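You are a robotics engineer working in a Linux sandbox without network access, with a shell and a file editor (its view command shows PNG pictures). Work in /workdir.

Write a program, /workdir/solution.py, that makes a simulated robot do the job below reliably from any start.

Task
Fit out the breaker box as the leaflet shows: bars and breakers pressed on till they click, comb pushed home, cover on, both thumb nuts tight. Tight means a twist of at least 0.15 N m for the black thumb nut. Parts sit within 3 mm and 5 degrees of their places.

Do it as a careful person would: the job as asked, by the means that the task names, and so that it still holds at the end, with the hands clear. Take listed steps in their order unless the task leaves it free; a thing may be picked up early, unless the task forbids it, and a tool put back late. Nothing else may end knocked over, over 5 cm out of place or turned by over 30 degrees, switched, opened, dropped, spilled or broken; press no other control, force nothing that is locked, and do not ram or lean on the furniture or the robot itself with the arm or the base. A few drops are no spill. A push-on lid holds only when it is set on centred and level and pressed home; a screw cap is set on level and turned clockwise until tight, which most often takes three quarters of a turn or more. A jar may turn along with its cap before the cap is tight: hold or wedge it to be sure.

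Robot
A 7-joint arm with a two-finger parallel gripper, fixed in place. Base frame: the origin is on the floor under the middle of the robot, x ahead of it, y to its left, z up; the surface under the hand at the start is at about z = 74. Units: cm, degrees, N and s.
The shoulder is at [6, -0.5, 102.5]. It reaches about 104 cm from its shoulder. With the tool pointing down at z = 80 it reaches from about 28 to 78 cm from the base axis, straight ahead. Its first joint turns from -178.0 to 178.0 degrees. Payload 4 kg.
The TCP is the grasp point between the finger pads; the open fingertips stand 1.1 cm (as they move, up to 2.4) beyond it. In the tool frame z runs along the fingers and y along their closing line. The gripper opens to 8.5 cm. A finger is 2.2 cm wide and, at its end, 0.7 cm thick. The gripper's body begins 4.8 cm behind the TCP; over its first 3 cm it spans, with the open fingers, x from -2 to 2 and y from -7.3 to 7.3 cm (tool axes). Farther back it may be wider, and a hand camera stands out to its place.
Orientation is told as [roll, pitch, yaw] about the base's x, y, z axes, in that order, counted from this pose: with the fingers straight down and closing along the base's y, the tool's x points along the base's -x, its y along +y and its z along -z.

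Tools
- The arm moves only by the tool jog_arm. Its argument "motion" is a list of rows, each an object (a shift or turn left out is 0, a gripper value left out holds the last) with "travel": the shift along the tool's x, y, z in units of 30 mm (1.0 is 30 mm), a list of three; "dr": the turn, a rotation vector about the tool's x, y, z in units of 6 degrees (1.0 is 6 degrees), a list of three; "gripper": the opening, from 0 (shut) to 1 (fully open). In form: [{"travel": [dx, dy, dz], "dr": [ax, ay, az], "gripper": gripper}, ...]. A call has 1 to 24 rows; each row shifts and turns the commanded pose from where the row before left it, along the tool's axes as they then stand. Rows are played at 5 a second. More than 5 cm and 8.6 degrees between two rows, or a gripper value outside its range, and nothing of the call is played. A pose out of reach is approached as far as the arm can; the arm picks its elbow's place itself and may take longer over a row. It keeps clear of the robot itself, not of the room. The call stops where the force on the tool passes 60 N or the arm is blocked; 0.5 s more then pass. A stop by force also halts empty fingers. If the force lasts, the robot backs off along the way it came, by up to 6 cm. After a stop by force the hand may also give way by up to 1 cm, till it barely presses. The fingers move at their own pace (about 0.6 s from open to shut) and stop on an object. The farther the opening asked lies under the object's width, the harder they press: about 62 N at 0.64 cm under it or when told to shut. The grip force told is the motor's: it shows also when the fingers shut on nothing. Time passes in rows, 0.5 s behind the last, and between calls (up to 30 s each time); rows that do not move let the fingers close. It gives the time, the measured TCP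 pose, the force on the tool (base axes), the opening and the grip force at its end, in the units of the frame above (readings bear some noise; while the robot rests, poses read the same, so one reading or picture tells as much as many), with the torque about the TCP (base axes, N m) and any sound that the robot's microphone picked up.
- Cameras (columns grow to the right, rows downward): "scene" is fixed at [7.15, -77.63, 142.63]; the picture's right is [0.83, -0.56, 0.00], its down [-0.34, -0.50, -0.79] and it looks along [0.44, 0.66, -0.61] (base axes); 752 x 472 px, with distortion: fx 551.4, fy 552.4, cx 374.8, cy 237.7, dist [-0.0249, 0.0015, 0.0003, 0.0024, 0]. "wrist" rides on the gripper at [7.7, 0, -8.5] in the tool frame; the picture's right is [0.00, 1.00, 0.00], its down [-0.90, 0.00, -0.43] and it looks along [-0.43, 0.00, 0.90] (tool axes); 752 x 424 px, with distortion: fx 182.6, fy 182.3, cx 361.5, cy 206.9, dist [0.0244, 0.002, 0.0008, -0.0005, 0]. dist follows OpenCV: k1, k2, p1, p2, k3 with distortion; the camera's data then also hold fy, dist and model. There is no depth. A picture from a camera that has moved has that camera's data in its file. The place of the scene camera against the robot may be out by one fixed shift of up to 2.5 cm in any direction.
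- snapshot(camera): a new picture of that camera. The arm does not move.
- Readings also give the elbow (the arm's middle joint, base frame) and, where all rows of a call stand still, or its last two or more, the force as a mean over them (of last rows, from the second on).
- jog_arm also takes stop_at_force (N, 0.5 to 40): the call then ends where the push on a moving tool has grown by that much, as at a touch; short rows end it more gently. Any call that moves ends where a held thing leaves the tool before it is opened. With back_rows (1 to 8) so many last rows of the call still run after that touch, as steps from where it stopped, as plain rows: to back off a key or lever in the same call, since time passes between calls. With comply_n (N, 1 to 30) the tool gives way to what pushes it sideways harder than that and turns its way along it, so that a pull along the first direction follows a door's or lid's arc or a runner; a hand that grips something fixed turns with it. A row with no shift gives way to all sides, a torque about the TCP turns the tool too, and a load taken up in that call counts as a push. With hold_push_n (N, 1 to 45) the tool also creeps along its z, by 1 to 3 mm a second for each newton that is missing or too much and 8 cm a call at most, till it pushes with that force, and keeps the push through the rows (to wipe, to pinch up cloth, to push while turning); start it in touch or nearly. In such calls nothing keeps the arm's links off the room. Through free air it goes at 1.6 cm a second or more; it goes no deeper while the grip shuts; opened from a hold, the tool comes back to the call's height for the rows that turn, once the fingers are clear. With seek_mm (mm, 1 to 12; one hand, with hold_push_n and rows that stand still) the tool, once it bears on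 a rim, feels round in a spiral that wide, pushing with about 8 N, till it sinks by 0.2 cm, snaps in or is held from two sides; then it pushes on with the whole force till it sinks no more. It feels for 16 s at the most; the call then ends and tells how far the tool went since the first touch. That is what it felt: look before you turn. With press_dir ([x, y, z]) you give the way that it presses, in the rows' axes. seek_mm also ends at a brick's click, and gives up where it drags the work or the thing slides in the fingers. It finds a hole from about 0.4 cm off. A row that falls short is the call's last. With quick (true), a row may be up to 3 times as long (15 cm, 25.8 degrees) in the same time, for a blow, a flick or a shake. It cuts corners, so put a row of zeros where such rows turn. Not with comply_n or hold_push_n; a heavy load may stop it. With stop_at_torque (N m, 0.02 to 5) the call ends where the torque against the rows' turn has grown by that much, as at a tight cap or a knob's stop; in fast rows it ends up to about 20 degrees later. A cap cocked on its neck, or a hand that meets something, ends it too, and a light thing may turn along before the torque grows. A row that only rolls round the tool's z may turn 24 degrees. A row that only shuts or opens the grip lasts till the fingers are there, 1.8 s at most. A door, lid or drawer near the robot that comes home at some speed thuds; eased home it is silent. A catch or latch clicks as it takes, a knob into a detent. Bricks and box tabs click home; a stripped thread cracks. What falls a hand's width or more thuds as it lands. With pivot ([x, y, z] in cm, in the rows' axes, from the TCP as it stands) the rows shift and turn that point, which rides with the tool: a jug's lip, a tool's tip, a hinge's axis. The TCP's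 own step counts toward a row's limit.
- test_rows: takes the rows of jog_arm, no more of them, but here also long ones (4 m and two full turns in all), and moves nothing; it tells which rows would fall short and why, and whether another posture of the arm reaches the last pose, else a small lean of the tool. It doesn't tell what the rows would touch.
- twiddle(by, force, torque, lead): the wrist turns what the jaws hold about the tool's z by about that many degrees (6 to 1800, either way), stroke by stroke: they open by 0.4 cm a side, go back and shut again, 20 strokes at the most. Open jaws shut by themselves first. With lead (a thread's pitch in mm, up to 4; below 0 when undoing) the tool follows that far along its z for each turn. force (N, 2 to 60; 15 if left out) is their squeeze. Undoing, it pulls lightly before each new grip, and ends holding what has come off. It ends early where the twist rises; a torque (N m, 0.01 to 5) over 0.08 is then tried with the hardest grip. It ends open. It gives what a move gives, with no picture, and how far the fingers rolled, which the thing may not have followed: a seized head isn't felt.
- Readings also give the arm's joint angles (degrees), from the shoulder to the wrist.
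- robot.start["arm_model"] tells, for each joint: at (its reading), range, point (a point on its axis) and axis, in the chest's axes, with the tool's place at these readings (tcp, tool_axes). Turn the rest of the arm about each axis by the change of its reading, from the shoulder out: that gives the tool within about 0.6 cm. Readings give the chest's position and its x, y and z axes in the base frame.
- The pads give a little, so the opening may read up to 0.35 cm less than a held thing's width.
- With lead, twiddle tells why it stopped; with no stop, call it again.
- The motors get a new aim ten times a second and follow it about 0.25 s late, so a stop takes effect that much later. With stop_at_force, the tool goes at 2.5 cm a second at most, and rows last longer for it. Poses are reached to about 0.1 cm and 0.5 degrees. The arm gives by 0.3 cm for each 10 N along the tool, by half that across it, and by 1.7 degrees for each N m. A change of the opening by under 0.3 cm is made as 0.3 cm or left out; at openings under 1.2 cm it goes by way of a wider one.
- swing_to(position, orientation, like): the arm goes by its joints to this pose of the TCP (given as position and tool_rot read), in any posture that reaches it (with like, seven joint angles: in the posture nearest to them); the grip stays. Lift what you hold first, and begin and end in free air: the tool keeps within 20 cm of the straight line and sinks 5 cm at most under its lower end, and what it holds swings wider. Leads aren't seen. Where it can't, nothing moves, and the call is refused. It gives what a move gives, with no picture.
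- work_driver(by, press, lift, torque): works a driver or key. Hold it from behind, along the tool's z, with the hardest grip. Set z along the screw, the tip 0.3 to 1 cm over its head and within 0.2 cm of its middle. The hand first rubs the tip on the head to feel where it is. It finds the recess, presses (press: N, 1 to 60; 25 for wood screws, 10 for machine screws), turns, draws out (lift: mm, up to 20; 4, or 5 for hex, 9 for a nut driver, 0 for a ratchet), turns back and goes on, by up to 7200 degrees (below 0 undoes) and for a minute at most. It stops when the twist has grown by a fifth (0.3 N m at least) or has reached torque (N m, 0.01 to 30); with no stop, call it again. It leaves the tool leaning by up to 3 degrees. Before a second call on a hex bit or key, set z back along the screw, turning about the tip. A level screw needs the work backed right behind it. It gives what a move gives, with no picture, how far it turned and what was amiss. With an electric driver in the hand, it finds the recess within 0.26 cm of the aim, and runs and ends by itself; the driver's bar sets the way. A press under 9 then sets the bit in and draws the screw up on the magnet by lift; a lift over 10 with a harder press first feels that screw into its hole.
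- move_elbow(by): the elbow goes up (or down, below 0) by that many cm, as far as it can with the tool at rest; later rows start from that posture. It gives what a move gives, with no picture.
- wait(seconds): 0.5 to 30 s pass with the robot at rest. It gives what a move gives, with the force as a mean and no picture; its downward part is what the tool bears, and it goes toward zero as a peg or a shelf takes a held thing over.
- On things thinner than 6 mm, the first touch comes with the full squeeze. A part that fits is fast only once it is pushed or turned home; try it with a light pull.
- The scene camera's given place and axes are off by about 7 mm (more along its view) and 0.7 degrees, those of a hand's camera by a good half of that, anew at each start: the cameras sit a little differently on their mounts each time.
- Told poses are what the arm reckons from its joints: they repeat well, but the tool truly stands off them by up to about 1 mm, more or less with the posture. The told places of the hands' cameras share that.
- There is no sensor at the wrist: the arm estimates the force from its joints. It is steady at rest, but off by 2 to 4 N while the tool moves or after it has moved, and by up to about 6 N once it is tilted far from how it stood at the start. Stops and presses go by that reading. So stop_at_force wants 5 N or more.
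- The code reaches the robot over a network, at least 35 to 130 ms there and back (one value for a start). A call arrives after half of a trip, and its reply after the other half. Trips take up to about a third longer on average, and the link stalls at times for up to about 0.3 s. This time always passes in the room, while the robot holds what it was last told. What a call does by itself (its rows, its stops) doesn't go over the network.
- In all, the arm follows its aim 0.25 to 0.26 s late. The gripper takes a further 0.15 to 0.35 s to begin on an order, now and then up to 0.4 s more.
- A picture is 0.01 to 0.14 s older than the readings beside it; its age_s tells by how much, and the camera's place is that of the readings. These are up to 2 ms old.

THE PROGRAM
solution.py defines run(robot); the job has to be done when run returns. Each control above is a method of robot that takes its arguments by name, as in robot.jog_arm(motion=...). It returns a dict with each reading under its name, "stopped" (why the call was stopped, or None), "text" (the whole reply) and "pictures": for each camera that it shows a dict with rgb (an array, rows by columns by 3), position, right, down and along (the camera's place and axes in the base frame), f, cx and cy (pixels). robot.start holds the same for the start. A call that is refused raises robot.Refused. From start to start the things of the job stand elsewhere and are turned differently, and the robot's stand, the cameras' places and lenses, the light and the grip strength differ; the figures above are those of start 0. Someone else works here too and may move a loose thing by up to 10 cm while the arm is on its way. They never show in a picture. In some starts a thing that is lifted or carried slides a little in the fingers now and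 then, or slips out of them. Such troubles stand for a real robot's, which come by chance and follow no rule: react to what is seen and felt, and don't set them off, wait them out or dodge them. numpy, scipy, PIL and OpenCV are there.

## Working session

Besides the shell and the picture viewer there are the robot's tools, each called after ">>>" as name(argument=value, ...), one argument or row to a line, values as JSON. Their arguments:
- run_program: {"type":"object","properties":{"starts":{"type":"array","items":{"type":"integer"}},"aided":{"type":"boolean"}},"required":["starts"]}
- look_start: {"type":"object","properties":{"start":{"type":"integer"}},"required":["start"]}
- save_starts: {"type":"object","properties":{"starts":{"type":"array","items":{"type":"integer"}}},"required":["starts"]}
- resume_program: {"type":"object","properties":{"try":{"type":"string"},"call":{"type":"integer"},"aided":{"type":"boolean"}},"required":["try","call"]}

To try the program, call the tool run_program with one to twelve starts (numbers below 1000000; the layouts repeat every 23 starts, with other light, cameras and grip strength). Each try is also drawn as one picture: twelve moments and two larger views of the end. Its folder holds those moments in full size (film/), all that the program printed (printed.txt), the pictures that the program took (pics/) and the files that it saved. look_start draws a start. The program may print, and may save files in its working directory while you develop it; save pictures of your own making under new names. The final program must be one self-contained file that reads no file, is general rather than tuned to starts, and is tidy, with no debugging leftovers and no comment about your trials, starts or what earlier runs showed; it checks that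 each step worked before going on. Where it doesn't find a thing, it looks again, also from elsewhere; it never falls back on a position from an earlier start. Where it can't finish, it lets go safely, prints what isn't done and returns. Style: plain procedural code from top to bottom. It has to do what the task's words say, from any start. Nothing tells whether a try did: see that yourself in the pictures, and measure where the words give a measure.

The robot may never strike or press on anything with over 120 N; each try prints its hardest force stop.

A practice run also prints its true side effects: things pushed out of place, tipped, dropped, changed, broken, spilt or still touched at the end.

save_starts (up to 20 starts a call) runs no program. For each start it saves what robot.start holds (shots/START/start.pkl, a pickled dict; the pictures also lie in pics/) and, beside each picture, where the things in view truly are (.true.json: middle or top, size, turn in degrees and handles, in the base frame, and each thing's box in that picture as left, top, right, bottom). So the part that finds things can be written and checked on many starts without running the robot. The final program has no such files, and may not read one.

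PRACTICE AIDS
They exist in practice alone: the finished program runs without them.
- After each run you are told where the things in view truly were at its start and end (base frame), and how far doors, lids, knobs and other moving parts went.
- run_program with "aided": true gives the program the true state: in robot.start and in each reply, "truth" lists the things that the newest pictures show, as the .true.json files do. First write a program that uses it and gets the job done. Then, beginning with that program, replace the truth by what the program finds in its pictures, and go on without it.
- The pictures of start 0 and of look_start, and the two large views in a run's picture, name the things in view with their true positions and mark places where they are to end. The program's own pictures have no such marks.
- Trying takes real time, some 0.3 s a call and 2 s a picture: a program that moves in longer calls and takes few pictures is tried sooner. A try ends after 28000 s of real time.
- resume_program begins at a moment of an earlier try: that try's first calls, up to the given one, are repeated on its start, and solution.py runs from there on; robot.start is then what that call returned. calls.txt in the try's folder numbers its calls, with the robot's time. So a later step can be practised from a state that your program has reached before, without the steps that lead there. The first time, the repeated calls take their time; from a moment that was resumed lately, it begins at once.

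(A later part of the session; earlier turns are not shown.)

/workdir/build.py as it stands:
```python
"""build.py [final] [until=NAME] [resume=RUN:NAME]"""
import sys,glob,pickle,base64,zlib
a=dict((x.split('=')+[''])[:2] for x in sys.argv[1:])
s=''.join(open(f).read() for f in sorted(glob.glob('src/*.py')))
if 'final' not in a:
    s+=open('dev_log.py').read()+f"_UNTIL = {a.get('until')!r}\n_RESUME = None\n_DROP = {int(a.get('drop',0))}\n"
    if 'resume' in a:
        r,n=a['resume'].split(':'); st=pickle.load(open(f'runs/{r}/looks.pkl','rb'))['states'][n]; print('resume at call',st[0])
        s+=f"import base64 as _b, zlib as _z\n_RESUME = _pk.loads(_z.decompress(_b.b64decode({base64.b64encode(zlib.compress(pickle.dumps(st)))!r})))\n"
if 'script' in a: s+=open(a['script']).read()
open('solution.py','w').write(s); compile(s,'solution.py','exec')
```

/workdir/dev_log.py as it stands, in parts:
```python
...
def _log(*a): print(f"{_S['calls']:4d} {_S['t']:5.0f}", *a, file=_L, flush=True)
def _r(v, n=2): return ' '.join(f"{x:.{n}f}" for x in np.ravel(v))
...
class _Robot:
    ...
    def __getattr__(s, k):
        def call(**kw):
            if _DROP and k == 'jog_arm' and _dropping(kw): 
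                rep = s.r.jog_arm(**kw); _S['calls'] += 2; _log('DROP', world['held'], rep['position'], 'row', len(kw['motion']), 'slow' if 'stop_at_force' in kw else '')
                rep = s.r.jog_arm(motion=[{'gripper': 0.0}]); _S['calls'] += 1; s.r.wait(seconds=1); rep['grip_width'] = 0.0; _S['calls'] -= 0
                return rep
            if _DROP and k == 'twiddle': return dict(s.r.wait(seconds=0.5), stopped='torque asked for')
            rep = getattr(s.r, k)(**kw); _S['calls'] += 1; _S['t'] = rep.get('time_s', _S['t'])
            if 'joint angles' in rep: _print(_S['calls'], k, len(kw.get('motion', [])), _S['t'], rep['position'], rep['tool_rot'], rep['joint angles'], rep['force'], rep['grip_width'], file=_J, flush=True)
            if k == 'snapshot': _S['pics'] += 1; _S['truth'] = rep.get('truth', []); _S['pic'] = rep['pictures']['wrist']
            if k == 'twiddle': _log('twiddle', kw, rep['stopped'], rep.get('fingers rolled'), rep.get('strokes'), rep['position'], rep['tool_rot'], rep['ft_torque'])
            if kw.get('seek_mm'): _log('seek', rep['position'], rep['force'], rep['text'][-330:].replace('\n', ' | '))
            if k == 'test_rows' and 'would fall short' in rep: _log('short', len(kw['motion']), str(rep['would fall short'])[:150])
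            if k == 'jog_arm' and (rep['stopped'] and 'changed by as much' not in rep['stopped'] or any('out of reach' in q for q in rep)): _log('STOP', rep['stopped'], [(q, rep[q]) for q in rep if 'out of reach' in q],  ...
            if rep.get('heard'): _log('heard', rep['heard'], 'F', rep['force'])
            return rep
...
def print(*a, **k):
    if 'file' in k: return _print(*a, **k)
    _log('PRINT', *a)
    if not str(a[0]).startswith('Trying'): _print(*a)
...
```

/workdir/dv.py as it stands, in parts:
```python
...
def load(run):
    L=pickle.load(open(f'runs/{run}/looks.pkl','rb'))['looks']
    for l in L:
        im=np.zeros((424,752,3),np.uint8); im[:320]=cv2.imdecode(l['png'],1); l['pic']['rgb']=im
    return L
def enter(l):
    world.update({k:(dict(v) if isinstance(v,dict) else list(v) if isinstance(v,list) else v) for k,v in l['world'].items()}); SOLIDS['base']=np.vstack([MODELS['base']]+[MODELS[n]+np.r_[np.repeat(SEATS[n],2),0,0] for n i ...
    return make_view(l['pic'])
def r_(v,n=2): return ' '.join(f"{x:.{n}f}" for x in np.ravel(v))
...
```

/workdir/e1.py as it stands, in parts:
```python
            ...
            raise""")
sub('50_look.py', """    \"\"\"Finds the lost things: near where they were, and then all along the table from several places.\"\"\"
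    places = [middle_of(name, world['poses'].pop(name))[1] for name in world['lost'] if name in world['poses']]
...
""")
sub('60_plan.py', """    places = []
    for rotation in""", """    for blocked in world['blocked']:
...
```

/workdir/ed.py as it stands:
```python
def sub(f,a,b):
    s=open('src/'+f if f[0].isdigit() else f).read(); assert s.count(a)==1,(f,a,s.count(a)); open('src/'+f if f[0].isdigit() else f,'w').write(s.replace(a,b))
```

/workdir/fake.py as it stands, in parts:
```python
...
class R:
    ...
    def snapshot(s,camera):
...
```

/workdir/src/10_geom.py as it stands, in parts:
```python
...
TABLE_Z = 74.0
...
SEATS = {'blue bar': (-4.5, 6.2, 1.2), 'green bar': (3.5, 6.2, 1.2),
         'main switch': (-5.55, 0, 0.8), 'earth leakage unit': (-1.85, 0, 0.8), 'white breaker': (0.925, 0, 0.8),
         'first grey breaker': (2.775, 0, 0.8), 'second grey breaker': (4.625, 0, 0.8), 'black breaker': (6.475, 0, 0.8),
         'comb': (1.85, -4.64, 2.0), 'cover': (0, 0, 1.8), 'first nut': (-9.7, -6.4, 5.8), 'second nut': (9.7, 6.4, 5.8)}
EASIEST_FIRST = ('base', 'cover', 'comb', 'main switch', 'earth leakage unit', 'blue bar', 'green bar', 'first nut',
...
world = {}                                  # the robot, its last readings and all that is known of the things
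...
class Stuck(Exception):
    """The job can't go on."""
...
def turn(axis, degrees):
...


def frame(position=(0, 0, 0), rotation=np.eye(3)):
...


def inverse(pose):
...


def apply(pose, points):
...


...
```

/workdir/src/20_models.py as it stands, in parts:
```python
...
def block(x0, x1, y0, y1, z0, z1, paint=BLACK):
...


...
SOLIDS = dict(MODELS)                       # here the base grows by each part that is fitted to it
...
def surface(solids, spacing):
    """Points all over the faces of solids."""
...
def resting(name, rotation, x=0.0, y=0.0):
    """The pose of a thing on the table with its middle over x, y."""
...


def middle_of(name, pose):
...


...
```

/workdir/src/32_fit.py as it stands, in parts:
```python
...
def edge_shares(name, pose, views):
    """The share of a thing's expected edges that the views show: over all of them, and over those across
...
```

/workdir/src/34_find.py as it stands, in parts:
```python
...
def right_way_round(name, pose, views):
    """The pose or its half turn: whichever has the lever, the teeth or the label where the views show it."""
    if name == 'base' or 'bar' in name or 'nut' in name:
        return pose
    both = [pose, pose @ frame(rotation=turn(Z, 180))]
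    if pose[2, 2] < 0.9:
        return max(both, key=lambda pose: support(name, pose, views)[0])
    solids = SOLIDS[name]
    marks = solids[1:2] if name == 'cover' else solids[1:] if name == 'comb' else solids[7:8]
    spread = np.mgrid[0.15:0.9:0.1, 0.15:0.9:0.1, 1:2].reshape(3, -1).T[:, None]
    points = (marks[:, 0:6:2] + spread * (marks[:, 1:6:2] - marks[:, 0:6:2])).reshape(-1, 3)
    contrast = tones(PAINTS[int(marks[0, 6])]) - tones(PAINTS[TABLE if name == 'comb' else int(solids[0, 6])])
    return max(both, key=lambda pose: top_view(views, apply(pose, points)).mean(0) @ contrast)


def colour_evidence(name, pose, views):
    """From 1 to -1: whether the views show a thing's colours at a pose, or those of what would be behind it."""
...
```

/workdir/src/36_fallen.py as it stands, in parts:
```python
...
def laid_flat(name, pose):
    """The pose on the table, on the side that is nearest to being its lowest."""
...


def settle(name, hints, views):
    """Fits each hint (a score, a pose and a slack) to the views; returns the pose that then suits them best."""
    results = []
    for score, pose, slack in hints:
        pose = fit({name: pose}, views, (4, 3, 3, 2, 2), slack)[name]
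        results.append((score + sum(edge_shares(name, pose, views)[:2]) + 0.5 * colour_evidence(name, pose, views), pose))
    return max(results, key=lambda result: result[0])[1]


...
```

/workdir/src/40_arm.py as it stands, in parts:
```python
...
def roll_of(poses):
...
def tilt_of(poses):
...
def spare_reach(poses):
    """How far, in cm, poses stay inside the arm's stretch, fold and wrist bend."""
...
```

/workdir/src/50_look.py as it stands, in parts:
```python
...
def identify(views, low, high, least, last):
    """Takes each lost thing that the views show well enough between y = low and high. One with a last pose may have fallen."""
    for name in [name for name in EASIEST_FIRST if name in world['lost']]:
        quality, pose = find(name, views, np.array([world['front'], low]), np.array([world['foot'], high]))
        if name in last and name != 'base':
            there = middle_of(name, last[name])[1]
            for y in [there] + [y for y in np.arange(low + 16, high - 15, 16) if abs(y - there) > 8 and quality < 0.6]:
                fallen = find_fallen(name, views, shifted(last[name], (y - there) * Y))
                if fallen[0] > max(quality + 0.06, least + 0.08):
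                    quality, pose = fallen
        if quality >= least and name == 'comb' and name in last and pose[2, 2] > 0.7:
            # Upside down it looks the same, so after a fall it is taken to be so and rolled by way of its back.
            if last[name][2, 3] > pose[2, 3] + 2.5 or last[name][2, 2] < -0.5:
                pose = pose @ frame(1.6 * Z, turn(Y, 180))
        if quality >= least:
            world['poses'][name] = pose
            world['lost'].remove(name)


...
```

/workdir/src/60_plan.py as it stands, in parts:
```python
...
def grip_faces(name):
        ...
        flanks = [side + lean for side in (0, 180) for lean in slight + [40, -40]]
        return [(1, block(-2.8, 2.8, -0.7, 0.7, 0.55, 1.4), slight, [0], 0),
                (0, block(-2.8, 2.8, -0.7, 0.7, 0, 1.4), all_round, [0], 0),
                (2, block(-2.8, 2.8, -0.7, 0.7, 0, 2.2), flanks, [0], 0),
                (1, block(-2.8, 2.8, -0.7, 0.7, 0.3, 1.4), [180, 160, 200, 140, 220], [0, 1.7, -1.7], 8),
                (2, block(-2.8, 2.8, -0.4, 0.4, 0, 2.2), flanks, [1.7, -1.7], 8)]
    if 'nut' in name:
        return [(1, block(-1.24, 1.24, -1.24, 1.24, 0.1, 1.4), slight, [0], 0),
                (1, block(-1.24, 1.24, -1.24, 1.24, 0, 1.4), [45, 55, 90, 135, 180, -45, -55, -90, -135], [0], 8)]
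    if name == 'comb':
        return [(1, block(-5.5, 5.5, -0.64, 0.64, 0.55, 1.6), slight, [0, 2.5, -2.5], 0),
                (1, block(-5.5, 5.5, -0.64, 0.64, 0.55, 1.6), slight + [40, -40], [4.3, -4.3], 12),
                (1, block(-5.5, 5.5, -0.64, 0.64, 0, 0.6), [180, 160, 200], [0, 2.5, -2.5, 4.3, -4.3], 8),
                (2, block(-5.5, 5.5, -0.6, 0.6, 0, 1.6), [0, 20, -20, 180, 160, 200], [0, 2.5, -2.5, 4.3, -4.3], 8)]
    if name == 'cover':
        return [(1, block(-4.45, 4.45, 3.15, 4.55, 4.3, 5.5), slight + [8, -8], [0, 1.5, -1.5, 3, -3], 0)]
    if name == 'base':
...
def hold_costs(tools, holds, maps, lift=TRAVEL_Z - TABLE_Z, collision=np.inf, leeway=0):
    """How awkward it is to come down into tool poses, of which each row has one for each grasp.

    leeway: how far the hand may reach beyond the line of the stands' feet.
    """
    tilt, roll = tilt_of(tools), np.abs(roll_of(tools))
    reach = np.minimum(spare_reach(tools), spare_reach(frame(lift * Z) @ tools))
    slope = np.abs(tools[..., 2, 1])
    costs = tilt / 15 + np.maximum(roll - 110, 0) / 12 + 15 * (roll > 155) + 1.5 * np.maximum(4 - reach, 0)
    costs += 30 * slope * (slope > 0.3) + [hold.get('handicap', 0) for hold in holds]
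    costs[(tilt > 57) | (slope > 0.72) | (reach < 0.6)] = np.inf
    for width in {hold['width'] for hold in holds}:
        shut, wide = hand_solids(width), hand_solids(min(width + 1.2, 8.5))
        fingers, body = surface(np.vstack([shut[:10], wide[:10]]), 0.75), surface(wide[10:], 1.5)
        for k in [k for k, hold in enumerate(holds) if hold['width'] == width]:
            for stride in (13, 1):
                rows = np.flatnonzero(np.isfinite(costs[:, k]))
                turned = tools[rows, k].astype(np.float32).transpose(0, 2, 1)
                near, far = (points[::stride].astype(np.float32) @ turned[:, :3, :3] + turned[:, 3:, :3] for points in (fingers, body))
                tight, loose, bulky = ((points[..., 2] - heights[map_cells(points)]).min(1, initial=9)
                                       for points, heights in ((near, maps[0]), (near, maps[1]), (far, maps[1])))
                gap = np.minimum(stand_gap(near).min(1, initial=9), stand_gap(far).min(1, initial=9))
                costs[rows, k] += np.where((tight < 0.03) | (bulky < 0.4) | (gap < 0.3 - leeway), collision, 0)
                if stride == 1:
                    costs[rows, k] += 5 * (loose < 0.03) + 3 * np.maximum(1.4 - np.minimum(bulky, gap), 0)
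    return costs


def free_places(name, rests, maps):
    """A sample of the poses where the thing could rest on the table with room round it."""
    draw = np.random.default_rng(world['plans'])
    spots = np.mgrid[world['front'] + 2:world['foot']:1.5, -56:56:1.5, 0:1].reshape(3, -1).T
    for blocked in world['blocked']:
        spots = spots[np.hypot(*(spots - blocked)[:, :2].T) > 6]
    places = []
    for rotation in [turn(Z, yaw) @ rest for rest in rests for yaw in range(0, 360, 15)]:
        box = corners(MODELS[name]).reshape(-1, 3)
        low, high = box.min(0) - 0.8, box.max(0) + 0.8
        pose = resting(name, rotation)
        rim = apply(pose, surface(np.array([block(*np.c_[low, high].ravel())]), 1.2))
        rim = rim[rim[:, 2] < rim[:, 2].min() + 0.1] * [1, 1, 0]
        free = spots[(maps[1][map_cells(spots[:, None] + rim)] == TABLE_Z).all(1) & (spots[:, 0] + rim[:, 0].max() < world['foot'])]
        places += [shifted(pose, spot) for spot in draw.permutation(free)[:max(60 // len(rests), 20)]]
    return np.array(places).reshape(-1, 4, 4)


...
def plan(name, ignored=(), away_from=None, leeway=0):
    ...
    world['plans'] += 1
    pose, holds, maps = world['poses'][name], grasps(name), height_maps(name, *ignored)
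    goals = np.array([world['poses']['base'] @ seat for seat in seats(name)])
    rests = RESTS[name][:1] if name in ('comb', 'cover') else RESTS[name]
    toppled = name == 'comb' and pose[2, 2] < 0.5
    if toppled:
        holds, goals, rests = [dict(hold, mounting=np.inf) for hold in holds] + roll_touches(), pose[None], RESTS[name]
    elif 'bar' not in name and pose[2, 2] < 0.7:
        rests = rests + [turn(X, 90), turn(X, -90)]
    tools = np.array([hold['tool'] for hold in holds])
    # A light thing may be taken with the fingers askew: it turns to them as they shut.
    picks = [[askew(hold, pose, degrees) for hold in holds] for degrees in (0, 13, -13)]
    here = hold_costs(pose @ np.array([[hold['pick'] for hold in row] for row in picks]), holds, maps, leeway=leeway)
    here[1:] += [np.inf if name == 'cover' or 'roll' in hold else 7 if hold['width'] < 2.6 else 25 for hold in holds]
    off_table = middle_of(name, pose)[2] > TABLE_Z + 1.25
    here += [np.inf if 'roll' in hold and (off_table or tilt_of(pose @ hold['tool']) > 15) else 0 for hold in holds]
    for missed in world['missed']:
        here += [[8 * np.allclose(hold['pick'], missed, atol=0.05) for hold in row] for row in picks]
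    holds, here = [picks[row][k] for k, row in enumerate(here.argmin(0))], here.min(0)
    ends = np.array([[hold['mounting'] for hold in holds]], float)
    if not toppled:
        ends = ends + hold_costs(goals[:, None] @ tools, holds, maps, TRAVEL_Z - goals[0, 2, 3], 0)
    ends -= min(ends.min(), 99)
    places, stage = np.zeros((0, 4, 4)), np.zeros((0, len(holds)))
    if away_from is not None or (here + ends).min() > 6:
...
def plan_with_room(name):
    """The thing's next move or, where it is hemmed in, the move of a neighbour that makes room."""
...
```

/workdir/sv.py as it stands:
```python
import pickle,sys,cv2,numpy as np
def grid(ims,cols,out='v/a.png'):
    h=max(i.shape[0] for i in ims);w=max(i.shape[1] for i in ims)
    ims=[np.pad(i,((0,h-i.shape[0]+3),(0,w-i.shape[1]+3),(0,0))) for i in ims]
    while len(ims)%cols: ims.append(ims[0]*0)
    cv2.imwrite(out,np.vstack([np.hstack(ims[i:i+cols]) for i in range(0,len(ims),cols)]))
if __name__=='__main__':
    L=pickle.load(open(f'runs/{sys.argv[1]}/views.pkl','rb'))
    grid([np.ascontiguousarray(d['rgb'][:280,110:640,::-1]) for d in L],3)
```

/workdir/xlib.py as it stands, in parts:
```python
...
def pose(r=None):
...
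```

```bash
cd /workdir; export OMP_NUM_THREADS=1 OPENBLAS_NUM_THREADS=1; cp -r src src_0720; python - <<'E'
from ed import sub
sub('36_fallen.py',"""        results.append((score + sum(edge_shares(name, pose, views)[:2]) + 0.5 * colour_evidence(name, pose, views), pose))
""","""        sunk = max(0, TABLE_Z - 0.3 - apply(pose, surface(SOLIDS[name], 1))[:, 2].min())
        score += sum(edge_shares(name, pose, views)[:2]) + 0.5 * colour_evidence(name, pose, views) - sunk
        results.append((score, pose))
""")
sub('34_find.py',"""    both = [pose, pose @ frame(rotation=turn(Z, 180))]
    if pose[2, 2] < 0.9:
""","""    on_back = name == 'comb' and abs(pose[2, 1]) > 0.7
    both = [pose, pose @ (frame(1.6 * Z, turn(Y, 180)) if on_back else frame(rotation=turn(Z, 180)))]
    if pose[2, 2] < 0.9:
""")
sub('60_plan.py',"(1, block(-1.24, 1.24, -1.24, 1.24, 0, 1.4), [45,","(1, block(-1.4, 1.4, -1.24, 1.24, 0, 1.5), [45,")
sub('60_plan.py',"""    here[1:] += [np.inf if name == 'cover' or 'roll' in hold else 7 if hold['width'] < 2.6 else 25 for hold in holds]
    off_table = middle_of(name, pose)[2] > TABLE_Z + 1.25
    here += [np.inf if 'roll' in hold and (off_table or tilt_of(pose @ hold['tool']) > 15) else 0 for hold in holds]
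""","""    here[1:] += [np.inf if name == 'cover' or toppled else 7 if hold['width'] < 2.6 else 25 for hold in holds]
    if toppled:
        no_roll = (middle_of(name, pose)[2] > TABLE_Z + 1.25) | (tilt_of(pose @ tools) > 15) | (spare_reach(pose @ tools) < 3.5)
        here[:, no_roll & ['roll' in hold for hold in holds]] = np.inf
""")
sub('50_look.py',"max(quality + 0.06, least + 0.08)","max(quality + 0.06 * ('nut' not in name), least + 0.08)")
E
python - <<'E'
s=open('/workdir/dev_log.py').read()
s=s.replace("""            if kw.get('seek_mm'):""","""            if k == 'twiddle' and 'truth' in rep:
                tr = s.r.snapshot(camera='wrist').get('truth', []); _S['calls'] += 1; b = [t for t in tr if 'base' in t['name']]; c = [t for t in tr if 'comb' in t['name']]
                if b and c: _log('COMB', _r((apply(inverse(frame(np.array(b[0]['centre']) - 3.8 * Z, turn(Z, b[0]['yaw']))), c[0]['centre']) - SEATS['comb'])[:2]), c[0]['centre'], c[0]['yaw'], 'base', b[0]['centre'], b[0]['yaw'], 'nuts', [(t['centre'], t['yaw']) for t in tr if 'nut' in t['name']])
            if kw.get('seek_mm'):""")
open('/workdir/dev_log.py','w').write(s)
E
python build.py; (time python fake.py 24) 2>&1 | tail -8; cat tr.py | head -30; cat both2.sh; cat base_tr.txt | tail -5
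```

```text
real	2m34.303s
user	2m28.710s
sys	0m4.990s
"""plans from fallen poses to the seat"""
from dd import *
import dv; dv.within_reach=lambda *p: True
part=int(sys.argv[1]); PK={**pickle.load(open('picked0.pkl','rb')),**pickle.load(open('picked1.pkl','rb'))} if 0 else {}
keys=[k for k in G if len(sys.argv)<3 or sys.argv[2]=='all' or any(s in D[k]['name'] or s==k[4:] for s in sys.argv[2].split(','))]+['032/66/0']
ok=0
for k in sorted(keys)[part::2]:
    if k[:3]=='032':
        L=load('032_start66'); enter(L[39]); n='earth leakage unit'; V=[enter(l) for l in L[37:40]]; g=find(n,V,np.array([world['front'],-10]),np.array([world['foot'],20]))[1]
    else: n,V,t,area=case(k); g=G[k]
    if k[4:] in('11/20','4/219') or 'base' not in world['poses']: continue
    if 'nut' in n: g=g@frame(rotation=turn(Z,heading(g[2,:3])-90))
    world['lost']=[]; world['missed']=[]; world['blocked']=[]; P=world['poses']; P[n]=g; out=[]; t0=time.time()
    try:
        for i in range(8):
            m=plan_with_room(n); j=m['name']; a=P[j]@m['pick']; b=m['place']@m['tool']
            out.append(f"{j[:5] if j!=n else ''}w{m['width']:.1f} c{a[2,1]:.1f} t{tilt_of(a):.0f}>"+(f"t{tilt_of(b):.0f} up{r_(m['place'][2,:3],0)}" if m['seat'] is None else 'S')); P[j]=m['place']
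            if 'roll' in m:
                _,e,d=m['roll']; P[j]=laid_flat(j,P[j]@frame(e,turn(X,-d))@inverse(frame(e))); out[-1]+='roll'+r_(P[j][2,:3],0); continue
            if m['seat'] is not None: break
        else: raise Stuck('loop')
    except Stuck as e: out.append('STUCK')
    if (len(out)<2 or 'bar' in n or out[0][:10] in('w4.5 c0.0 ','w4.5 c-0.0')) and k[:3]=='031' and 'STUCK' not in out: ok+=1; continue
    print(k[4:],n[:9],r_(middle_of(n,g),0),'up',r_(g[2,:3],1),f'{time.time()-t0:.0f}s',' | '.join(out).replace('-0 ','0 '),flush=True)
print('short',ok)
export OMP_NUM_THREADS=1 OPENBLAS_NUM_THREADS=1
f=$1; shift; (timeout 1500 python $f 0 "$@" > o0.txt 2>&1 & timeout 1500 python $f 1 "$@" > o1.txt 2>&1; wait); cat o0.txt o1.txt
    move_now = plan(name)
  File "src/60_plan.py", line 141, in plan
    goals = np.array([world['poses']['base'] @ seat for seat in seats(name)])
                      ~~~~~~~~~~~~~~^^^^^^^^
KeyError: 'base'
```

```bash
cd /workdir; export OMP_NUM_THREADS=1 OPENBLAS_NUM_THREADS=1; tail -4 /tmp/fk/log.txt | cut -c1-200; bash both2.sh tr.py comb,nut 2>&1 | cut -c1-230
```

```text
 459   487 look#62 True base q0.63/585 d[-0.01 0.02 0.00 /0.0 0.0 -0.1] 
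 460   489 lower 0.00 F 0 0 0 xy -0.00 0.00
 463   491 twiddle {'by': 1080, 'lead': 1, 'torque': 0.3} rose to the torque asked for None None [60.821017698329314, 0.7453874469349985, 82.7412712116277] [-1.2722218725854067e-14, 0.0, -179.29785099
 466   494 END real 154 cpu 154
Traceback (most recent call last):
  File "/workdir/tr.py", line 2, in <module>
    from dd import *
  File "/workdir/dd.py", line 2, in <module>
    D=pickle.load(open('drops.pkl','rb'))
                  ~~~~^^^^^^^^^^^^^^^^^^
FileNotFoundError: [Errno 2] No such file or directory: 'drops.pkl'
Traceback (most recent call last):
  File "/workdir/tr.py", line 2, in <module>
    from dd import *
  File "/workdir/dd.py", line 2, in <module>
    D=pickle.load(open('drops.pkl','rb'))
                  ~~~~^^^^^^^^^^^^^^^^^^
FileNotFoundError: [Errno 2] No such file or directory: 'drops.pkl'
```

```bash
cd /workdir; export OMP_NUM_THREADS=1 OPENBLAS_NUM_THREADS=1; cat mkdrops.py; ls -la runs/031_start2 runs/032_start47 | head -30; du -sh runs; df -h . | tail -1
```

```text
"""collects first scans after drops -> /workdir/drops.pkl"""
import glob,re,pickle,sys,os
D=pickle.load(open('drops.pkl','rb')) if os.path.exists('drops.pkl') else {}
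for f in sorted(glob.glob(f'runs/{sys.argv[1]}_start*/log.txt')):
    T=open(f).read().split('\n'); P=None
    for i,l in enumerate(T):
        m=re.search(r'DROP (.*?) \[(.*?)\]',l)
        if not m: continue
        sc=next((x for x in T[i:i+12] if 'scan#' in x and m.group(1) in x),None)
        if not sc or re.search(r', 8[7-9]\.\d\)|, 90\.\d\)|, \d\.\d\)',sc) or '{}' in sc and 'cover' not in sc: continue
        P=P or pickle.load(open(f.replace('log.txt','looks.pkl'),'rb'))['looks']; a,k=map(int,re.search(r'scan#(\d+):(\d+)',sc).groups())
        D[f"{f[5:8]}/{f.split('start')[1][:-8]}/{a}"]=dict(name=m.group(1),looks=P[a:a+k],drop=eval(m.group(2)))
pickle.dump(D,open('drops.pkl','wb')); print(len(D))
runs/031_start2:
total 2200
drwxr-xr-x   2 agent agent    4096 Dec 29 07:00 .
drwxr-xr-x 102 agent agent    4096 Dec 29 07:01 ..
-rw-r--r--   1 agent agent   30098 Jan  1  1970 calls.txt
-rw-r--r--   1 agent agent 1947050 Jan  1  1970 film.png
-rw-r--r--   1 agent agent  130202 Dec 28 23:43 joints.txt
-rw-r--r--   1 agent agent   37589 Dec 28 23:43 log.txt
-rw-r--r--   1 agent agent    2286 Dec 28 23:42 printed.txt
-rw-r--r--   1 agent agent   83323 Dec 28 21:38 solution.py

runs/032_start47:
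total 16632
drwxr-xr-x   2 agent agent     4096 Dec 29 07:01 .
drwxr-xr-x 102 agent agent     4096 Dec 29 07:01 ..
-rw-r--r--   1 agent agent     9841 Jan  1  1970 calls.txt
-rw-r--r--   1 agent agent  1878606 Jan  1  1970 film.png
-rw-r--r--   1 agent agent    52023 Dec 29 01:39 joints.txt
-rw-r--r--   1 agent agent    15443 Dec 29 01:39 log.txt
-rw-r--r--   1 agent agent 14971852 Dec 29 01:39 looks.pkl
-rw-r--r--   1 agent agent        0 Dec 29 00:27 printed.txt
-rw-r--r--   1 agent agent    84192 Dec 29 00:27 solution.py
1.2G	runs
/dev/vda        252G  2.8G   79G   4% /
```

```bash
cd /workdir; export OMP_NUM_THREADS=1 OPENBLAS_NUM_THREADS=1; cat dv.py; cat > ts.py <<'E'
"""plans from synthetic toppled poses"""
from dv import *
import dv; dv.within_reach=lambda *p: True
L=load(sys.argv[1]); 
for n,rots in (('comb',(90,180,233)),('first nut',(180,90))):
  for a in rots:
    enter(L[14]); P=world['poses']=dict(world['poses']); world['lost']=[]; world['missed']=[]; world['blocked']=[]; c=middle_of(n,P[n])
    P[n]=resting(n,P[n][:3,:3]@turn(X,a),*c[:2]); out=[]
    try:
        for i in range(8):
            m=plan_with_room(n); j=m['name']; A=P[j]@m['pick']; b=m['place']@m['tool']
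            out.append(f"{j[:5] if j!=n else ''}w{m['width']:.1f} t{tilt_of(A):.0f}>"+(f"t{tilt_of(b):.0f} up{r_(m['place'][2,:3],0)}" if m['seat'] is None else 'S')); P[j]=m['place']
            if 'roll' in m:
                _,e,d=m['roll']; P[j]=laid_flat(j,P[j]@frame(e,turn(X,-d))@inverse(frame(e))); out[-1]+='roll'+r_(P[j][2,:3],0); continue
            if m['seat'] is not None: break
        else: raise Stuck('loop')
    except Stuck as e: out.append('STUCK')
    print(n,a,r_(c,0),' | '.join(out).replace('-0 ','0 '),flush=True)
E
python ts.py 036_start53 & python ts.py 036_start57 > o1.txt; wait; cat o1.txt
```

```text
import pickle,glob,sys,time
from sv import grid
for f in sorted(glob.glob('src/[1-8]*.py')): exec(compile(open(f).read(),f,'exec'))
world.update(missed=[],blocked=[],part=None,mount=np.eye(4),poses={},front=36,foot=84,held=None,plans=0,links=(42.07,31.44,30.95),shoulder=np.array([6,0,102.47]),width=8.5)
def mk(s):
    world['tcp']=s['tcp']; world['width']=s['width']; return make_view(s)
TN={'base':'base','cover':'cover','comb':'comb','blue':'blue bar','green':'green bar','red':'main switch','leak':'earth leakage unit','white':'white breaker','black b':'black breaker','grey':'grey breaker','nut':'nut'}
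def truth(L):
    T={}
    for t in {(t['name'],tuple(t['centre'])):t for d in L for t in d['truth']}.values():
        for k,n in TN.items():
            if k in t['name']:
                if n in('grey breaker','nut'): n=('second ' if 'first '+n in T else 'first ')+n
                T[n]=t; break
    return T
centre=middle_of
def show(v,n,p,k=4,pad=8):
    e=expected_edges(v,SOLIDS[n],p,bodies_but(n))
    if not len(e['pixels']): return np.zeros((9,9,3),np.uint8)
    off,st=find_edges(v,e,2); lo=np.maximum(e['pixels'].min(0).astype(int)-pad,0); hi=e['pixels'].max(0).astype(int)+pad
    im=cv2.resize(np.ascontiguousarray(v['rgb'][lo[1]:hi[1],lo[0]:hi[0],::-1]),None,fx=k,fy=k,interpolation=cv2.INTER_CUBIC)
    im=cv2.LUT(im,(255*(np.arange(256)/255)**0.7).astype(np.uint8))
    for q,o,s in zip(e['pixels'],off,st): cv2.circle(im,tuple(np.round((q-lo+.5)*k-.5).astype(int)),1,(0,255,0) if s>.1 and abs(o)<.8 else (0,0,255) if s>.1 else (255,0,255),-1)
    return im
def load(run):
    L=pickle.load(open(f'runs/{run}/looks.pkl','rb'))['looks']
    for l in L:
        im=np.zeros((424,752,3),np.uint8); im[:320]=cv2.imdecode(l['png'],1); l['pic']['rgb']=im
    return L
def enter(l):
    world.update({k:(dict(v) if isinstance(v,dict) else list(v) if isinstance(v,list) else v) for k,v in l['world'].items()}); SOLIDS['base']=np.vstack([MODELS['base']]+[MODELS[n]+np.r_[np.repeat(SEATS[n],2),0,0] for n in SEATS if len(l['base'])>24 and n not in world['poses'] and n not in world['lost']])
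    return make_view(l['pic'])
def r_(v,n=2): return ' '.join(f"{x:.{n}f}" for x in np.ravel(v))
def six(p): return r_(p[:3,3])+' /'+r_(twist(p[:3,:3]),2)
comb 90 68 35 75 STUCK
comb 180 68 35 75 w1.3 t0>S
comb 233 68 35 75 STUCK
first nut 180 51 -15 75 w2.5 t46>t45 up0 1 0 | w2.5 t45>t45 up0 0 1 | w2.5 t0>S
first nut 90 51 -15 75 w2.5 t46>t45 up0 0 1 | w2.5 t0>S
comb 90 71 41 75 STUCK
comb 180 71 41 75 w1.3 t13>S
comb 233 71 41 75 STUCK
first nut 180 58 -24 75 STUCK
first nut 90 58 -24 75 w2.5 t37>t55 up0 0 1 | w2.5 t0>S
```

```bash
cd /workdir; export OMP_NUM_THREADS=1 OPENBLAS_NUM_THREADS=1; sed -i 's/P\[n\]\[:3,:3\]@turn(X,a)/turn(Z,heading(P[n][:3,0]))@turn(X,a)/' ts.py; python ts.py 036_start53 & python ts.py 036_start57 > o1.txt; wait; cat o1.txt
```

```text
comb 90 68 35 75 w1.7 t0>Sroll0 0 1 | w1.3 t0>S
comb 180 68 35 75 w1.7 t0>Sroll0 1 0 | w1.6 t0>t0 up0 1 0 | w1.7 t0>Sroll0 0 1 | w1.3 t0>S
comb 233 68 35 75 w1.7 t0>Sroll0 0 -1 | w1.7 t0>Sroll0 1 0 | w1.6 t0>t0 up0 1 0 | w1.7 t0>Sroll0 0 1 | w1.3 t0>S
first nut 180 51 -15 75 w2.5 t46>t45 up0 1 0 | w2.5 t45>t45 up0 0 1 | w2.5 t0>S
first nut 90 51 -15 75 w2.5 t46>t45 up0 0 1 | w2.5 t0>S
comb 90 71 41 75 w1.6 t20>t20 up0 1 0 | w1.7 t0>Sroll0 0 1 | STUCK
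comb 180 71 41 75 w1.3 t20>t20 up0 0 -1 | w1.7 t0>Sroll0 1 0 | w1.7 t0>Sroll0 0 1 | STUCK
comb 233 71 41 75 STUCK
first nut 180 58 -24 75 STUCK
first nut 90 58 -24 75 w2.5 t37>t55 up0 0 1 | w2.5 t0>S
```

```bash
cd /workdir; export OMP_NUM_THREADS=1 OPENBLAS_NUM_THREADS=1; python - <<'E'
from ed import sub
sub('60_plan.py',"rests = rests + [turn(X, 90), turn(X, -90)]","rests = rests + [turn(X, 90), turn(X, 180 if 'nut' in name else -90)]")
E
sed -i "s/out.append('STUCK')/out.append('STUCK '+r_(middle_of(n,P[n]),1)+' yaw %.0f'%heading(P[n][:3,0])+' strip '+r_([world['front'],world['foot']],0)+str({k[:9]:r_(middle_of(k,p)[:2],0) for k,p in P.items()}))/" ts.py; python ts.py 036_start57
```

```text
comb 90 71 41 75 w1.6 t20>t20 up0 1 0 | w1.7 t0>Sroll0 0 1 | STUCK 66.2 -17.3 74.8 yaw 180 strip 54 80{'base': '68 1', 'cover': '69 -30', 'comb': '66 -17', 'main swit': '73 17', 'earth lea': '72 28', 'blue bar': '59 48', 'green bar': '66 44', 'first nut': '58 -24', 'second nu': '56 -4', 'white bre': '62 27', 'black bre': '62 23', 'first gre': '60 35', 'second gr': '62 18'}
comb 180 71 41 75 w1.3 t20>t20 up0 0 -1 | w1.7 t0>Sroll0 1 0 | w1.7 t0>Sroll0 0 1 | STUCK 69.2 -17.7 74.8 yaw 180 strip 54 80{'base': '68 1', 'cover': '69 -30', 'comb': '69 -18', 'main swit': '73 17', 'earth lea': '72 28', 'blue bar': '59 48', 'green bar': '66 44', 'first nut': '58 -24', 'second nu': '56 -4', 'white bre': '62 27', 'black bre': '62 23', 'first gre': '60 35', 'second gr': '62 18'}
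comb 233 71 41 75 STUCK 71.2 40.6 74.7 yaw -84 strip 54 80{'base': '68 1', 'cover': '69 -30', 'comb': '71 41', 'main swit': '73 17', 'earth lea': '72 28', 'blue bar': '59 48', 'green bar': '66 44', 'first nut': '58 -24', 'second nu': '56 -4', 'white bre': '62 27', 'black bre': '62 23', 'first gre': '60 35', 'second gr': '62 18'}
first nut 180 58 -24 75 w2.5 t0>t0 up0 0 -1 | w2.5 t45>t45 up0 1 0 | w2.5 t35>t55 up0 0 1 | w2.5 t0>S
first nut 90 58 -24 75 w2.5 t37>t55 up0 0 1 | w2.5 t0>S
```

```bash
cd /workdir; export OMP_NUM_THREADS=1 OPENBLAS_NUM_THREADS=1; python - <<'E'
from ed import sub
sub('60_plan.py',"        low, high = box.min(0) - 0.8, box.max(0) + 0.8\n","        low, high = box.min(0) - room, box.max(0) + room\n")
sub('60_plan.py',"    places = []\n    for rotation in","    places, room = [], (0.8, 4, 4) if name == 'comb' and len(rests) > 1 else 0.8      # a comb needs room to roll\n    for rotation in")
E
python ts.py 036_start57 | cut -c1-150; python build.py
```

```text
comb 90 71 41 75 w1.6 t20>t20 up0 1 0 | w1.7 t0>Sroll0 0 1 | w1.3 t0>S
comb 180 71 41 75 w1.3 t20>t20 up0 0 -1 | w1.3 t20>t20 up0 0 -1 | w1.3 t20>t20 up0 0 -1 | w1.3 t20>t20 up0 0 -1 | w1.3 t20>t20 up0 0 -1 | w1.3 t20>t20
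comb 233 71 41 75 STUCK 71.2 40.6 74.7 yaw -84 strip 54 80{'base': '68 1', 'cover': '69 -30', 'comb': '71 41', 'main swit': '73 17', 'earth lea': '72 
first nut 180 58 -24 75 w2.5 t0>t0 up0 0 -1 | w2.5 t45>t45 up0 1 0 | w2.5 t35>t55 up0 0 1 | w2.5 t0>S
first nut 90 58 -24 75 w2.5 t37>t55 up0 0 1 | w2.5 t0>S
```

```bash
cd /workdir; export OMP_NUM_THREADS=1 OPENBLAS_NUM_THREADS=1; python - <<'E'
from ed import sub
sub('60_plan.py'," | (spare_reach(pose @ tools) < 3.5)","")
sub('60_plan.py',"spare_reach(frame(lift * Z) @ tools))\n","spare_reach(frame(lift * Z) @ tools)) - [3 * ('roll' in hold) for hold in holds]\n")
E
python ts.py 036_start57 | cut -c1-170 > o1.txt & python ts.py 036_start48 | cut -c1-170; wait; cat o1.txt; python build.py
```

```text
comb 90 58 37 75 w1.7 t0>Sroll0 0 1 | w1.3 t0>S
comb 180 58 37 75 w1.7 t0>Sroll0 1 0 | w1.7 t0>Sroll0 0 1 | w1.3 t0>S
comb 233 58 37 75 w1.7 t0>Sroll0 0 -1 | w1.7 t0>Sroll0 1 0 | w1.7 t0>Sroll0 0 1 | w1.3 t0>S
first nut 180 44 -16 75 w2.5 t46>t45 up0 1 0 | w2.5 t35>t55 up0 0 1 | w2.5 t0>S
first nut 90 44 -16 75 w2.5 t35>t55 up0 0 1 | w2.5 t0>S
comb 90 71 41 75 firstw4.5 t0>t0 up0 0 1 | w1.6 t20>t20 up0 1 0 | w1.7 t0>Sroll0 0 1 | w1.3 t0>S
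comb 180 71 41 75 w1.3 t20>t20 up0 0 -1 | w1.3 t20>t20 up0 0 -1 | w1.3 t20>t20 up0 0 -1 | w1.3 t20>t20 up0 0 -1 | w1.3 t20>t20 up0 0 -1 | w1.3 t20>t20 up0 0 -1 | w1.3 t20
comb 233 71 41 75 STUCK 71.2 40.6 74.7 yaw -84 strip 54 80{'base': '68 1', 'cover': '69 -30', 'comb': '71 41', 'main swit': '73 17', 'earth lea': '72 28', 'blue bar': '59
first nut 180 58 -24 75 w2.5 t0>t0 up0 0 -1 | w2.5 t45>t45 up0 1 0 | w2.5 t35>t55 up0 0 1 | w2.5 t0>S
first nut 90 58 -24 75 w2.5 t37>t55 up0 0 1 | w2.5 t0>S
```

```bash
cd /workdir; export OMP_NUM_THREADS=1 OPENBLAS_NUM_THREADS=1; python - <<'E'
from ed import sub
sub('60_plan.py',"""    if toppled:
        no_roll = (middle_of(name, pose)[2] > TABLE_Z + 1.25) | (tilt_of(pose @ tools) > 15)
        here[:, no_roll & ['roll' in hold for hold in holds]] = np.inf
""","""    if middle_of(name, pose)[2] > TABLE_Z + 1.25:
        here[:, ['roll' in hold for hold in holds]] = np.inf
""")
sub('60_plan.py',"    tilt, roll = tilt_of(tools), np.abs(roll_of(tools))\n","    tilt, roll, rolling = tilt_of(tools), np.abs(roll_of(tools)), np.array(['roll' in hold for hold in holds])\n")
sub('60_plan.py'," - [3 * ('roll' in hold) for hold in holds]\n"," - 3 * rolling\n")
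sub('60_plan.py',"costs[(tilt > 57) |","costs[(tilt > np.where(rolling, 15, 57)) |")
E
python ts.py 036_start57 | cut -c1-170 > o1.txt & python ts.py 036_start48 | cut -c1-170; wait; cat o1.txt; python build.py
```

```text
comb 90 58 37 75 w1.7 t0>Sroll0 0 1 | w1.3 t0>S
comb 180 58 37 75 w1.7 t0>Sroll0 1 0 | w1.7 t0>Sroll0 0 1 | w1.3 t0>S
comb 233 58 37 75 w1.7 t0>Sroll0 0 -1 | w1.7 t0>Sroll0 1 0 | w1.7 t0>Sroll0 0 1 | w1.3 t0>S
first nut 180 44 -16 75 w2.5 t46>t45 up0 1 0 | w2.5 t35>t55 up0 0 1 | w2.5 t0>S
first nut 90 44 -16 75 w2.5 t35>t55 up0 0 1 | w2.5 t0>S
comb 90 71 41 75 firstw4.5 t0>t0 up0 0 1 | w1.6 t20>t20 up0 1 0 | w1.7 t0>Sroll0 0 1 | w1.3 t0>S
comb 180 71 41 75 firstw4.5 t0>t0 up0 0 1 | w1.3 t20>t20 up0 0 -1 | w1.7 t0>Sroll0 1 0 | w1.7 t0>Sroll0 0 1 | w1.3 t0>S
comb 233 71 41 75 STUCK 71.2 40.6 74.7 yaw -84 strip 54 80{'base': '68 1', 'cover': '69 -30', 'comb': '71 41', 'main swit': '73 17', 'earth lea': '72 28', 'blue bar': '59
first nut 180 58 -24 75 w2.5 t0>t0 up0 0 -1 | w2.5 t45>t45 up0 1 0 | w2.5 t35>t55 up0 0 1 | w2.5 t0>S
first nut 90 58 -24 75 w2.5 t37>t55 up0 0 1 | w2.5 t0>S
```

```bash
cd /workdir; export OMP_NUM_THREADS=1 OPENBLAS_NUM_THREADS=1; python fake.py 24; tail -2 /tmp/fk/log.txt | cut -c1-150; grep -c PRINT /tmp/fk/log.txt
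```

```text
 463   491 twiddle {'by': 1080, 'lead': 1, 'torque': 0.3} rose to the torque asked for None None [60.821017698329314, 0.7453874469349985, 82.741271211
 466   494 END real 156 cpu 155
0
```

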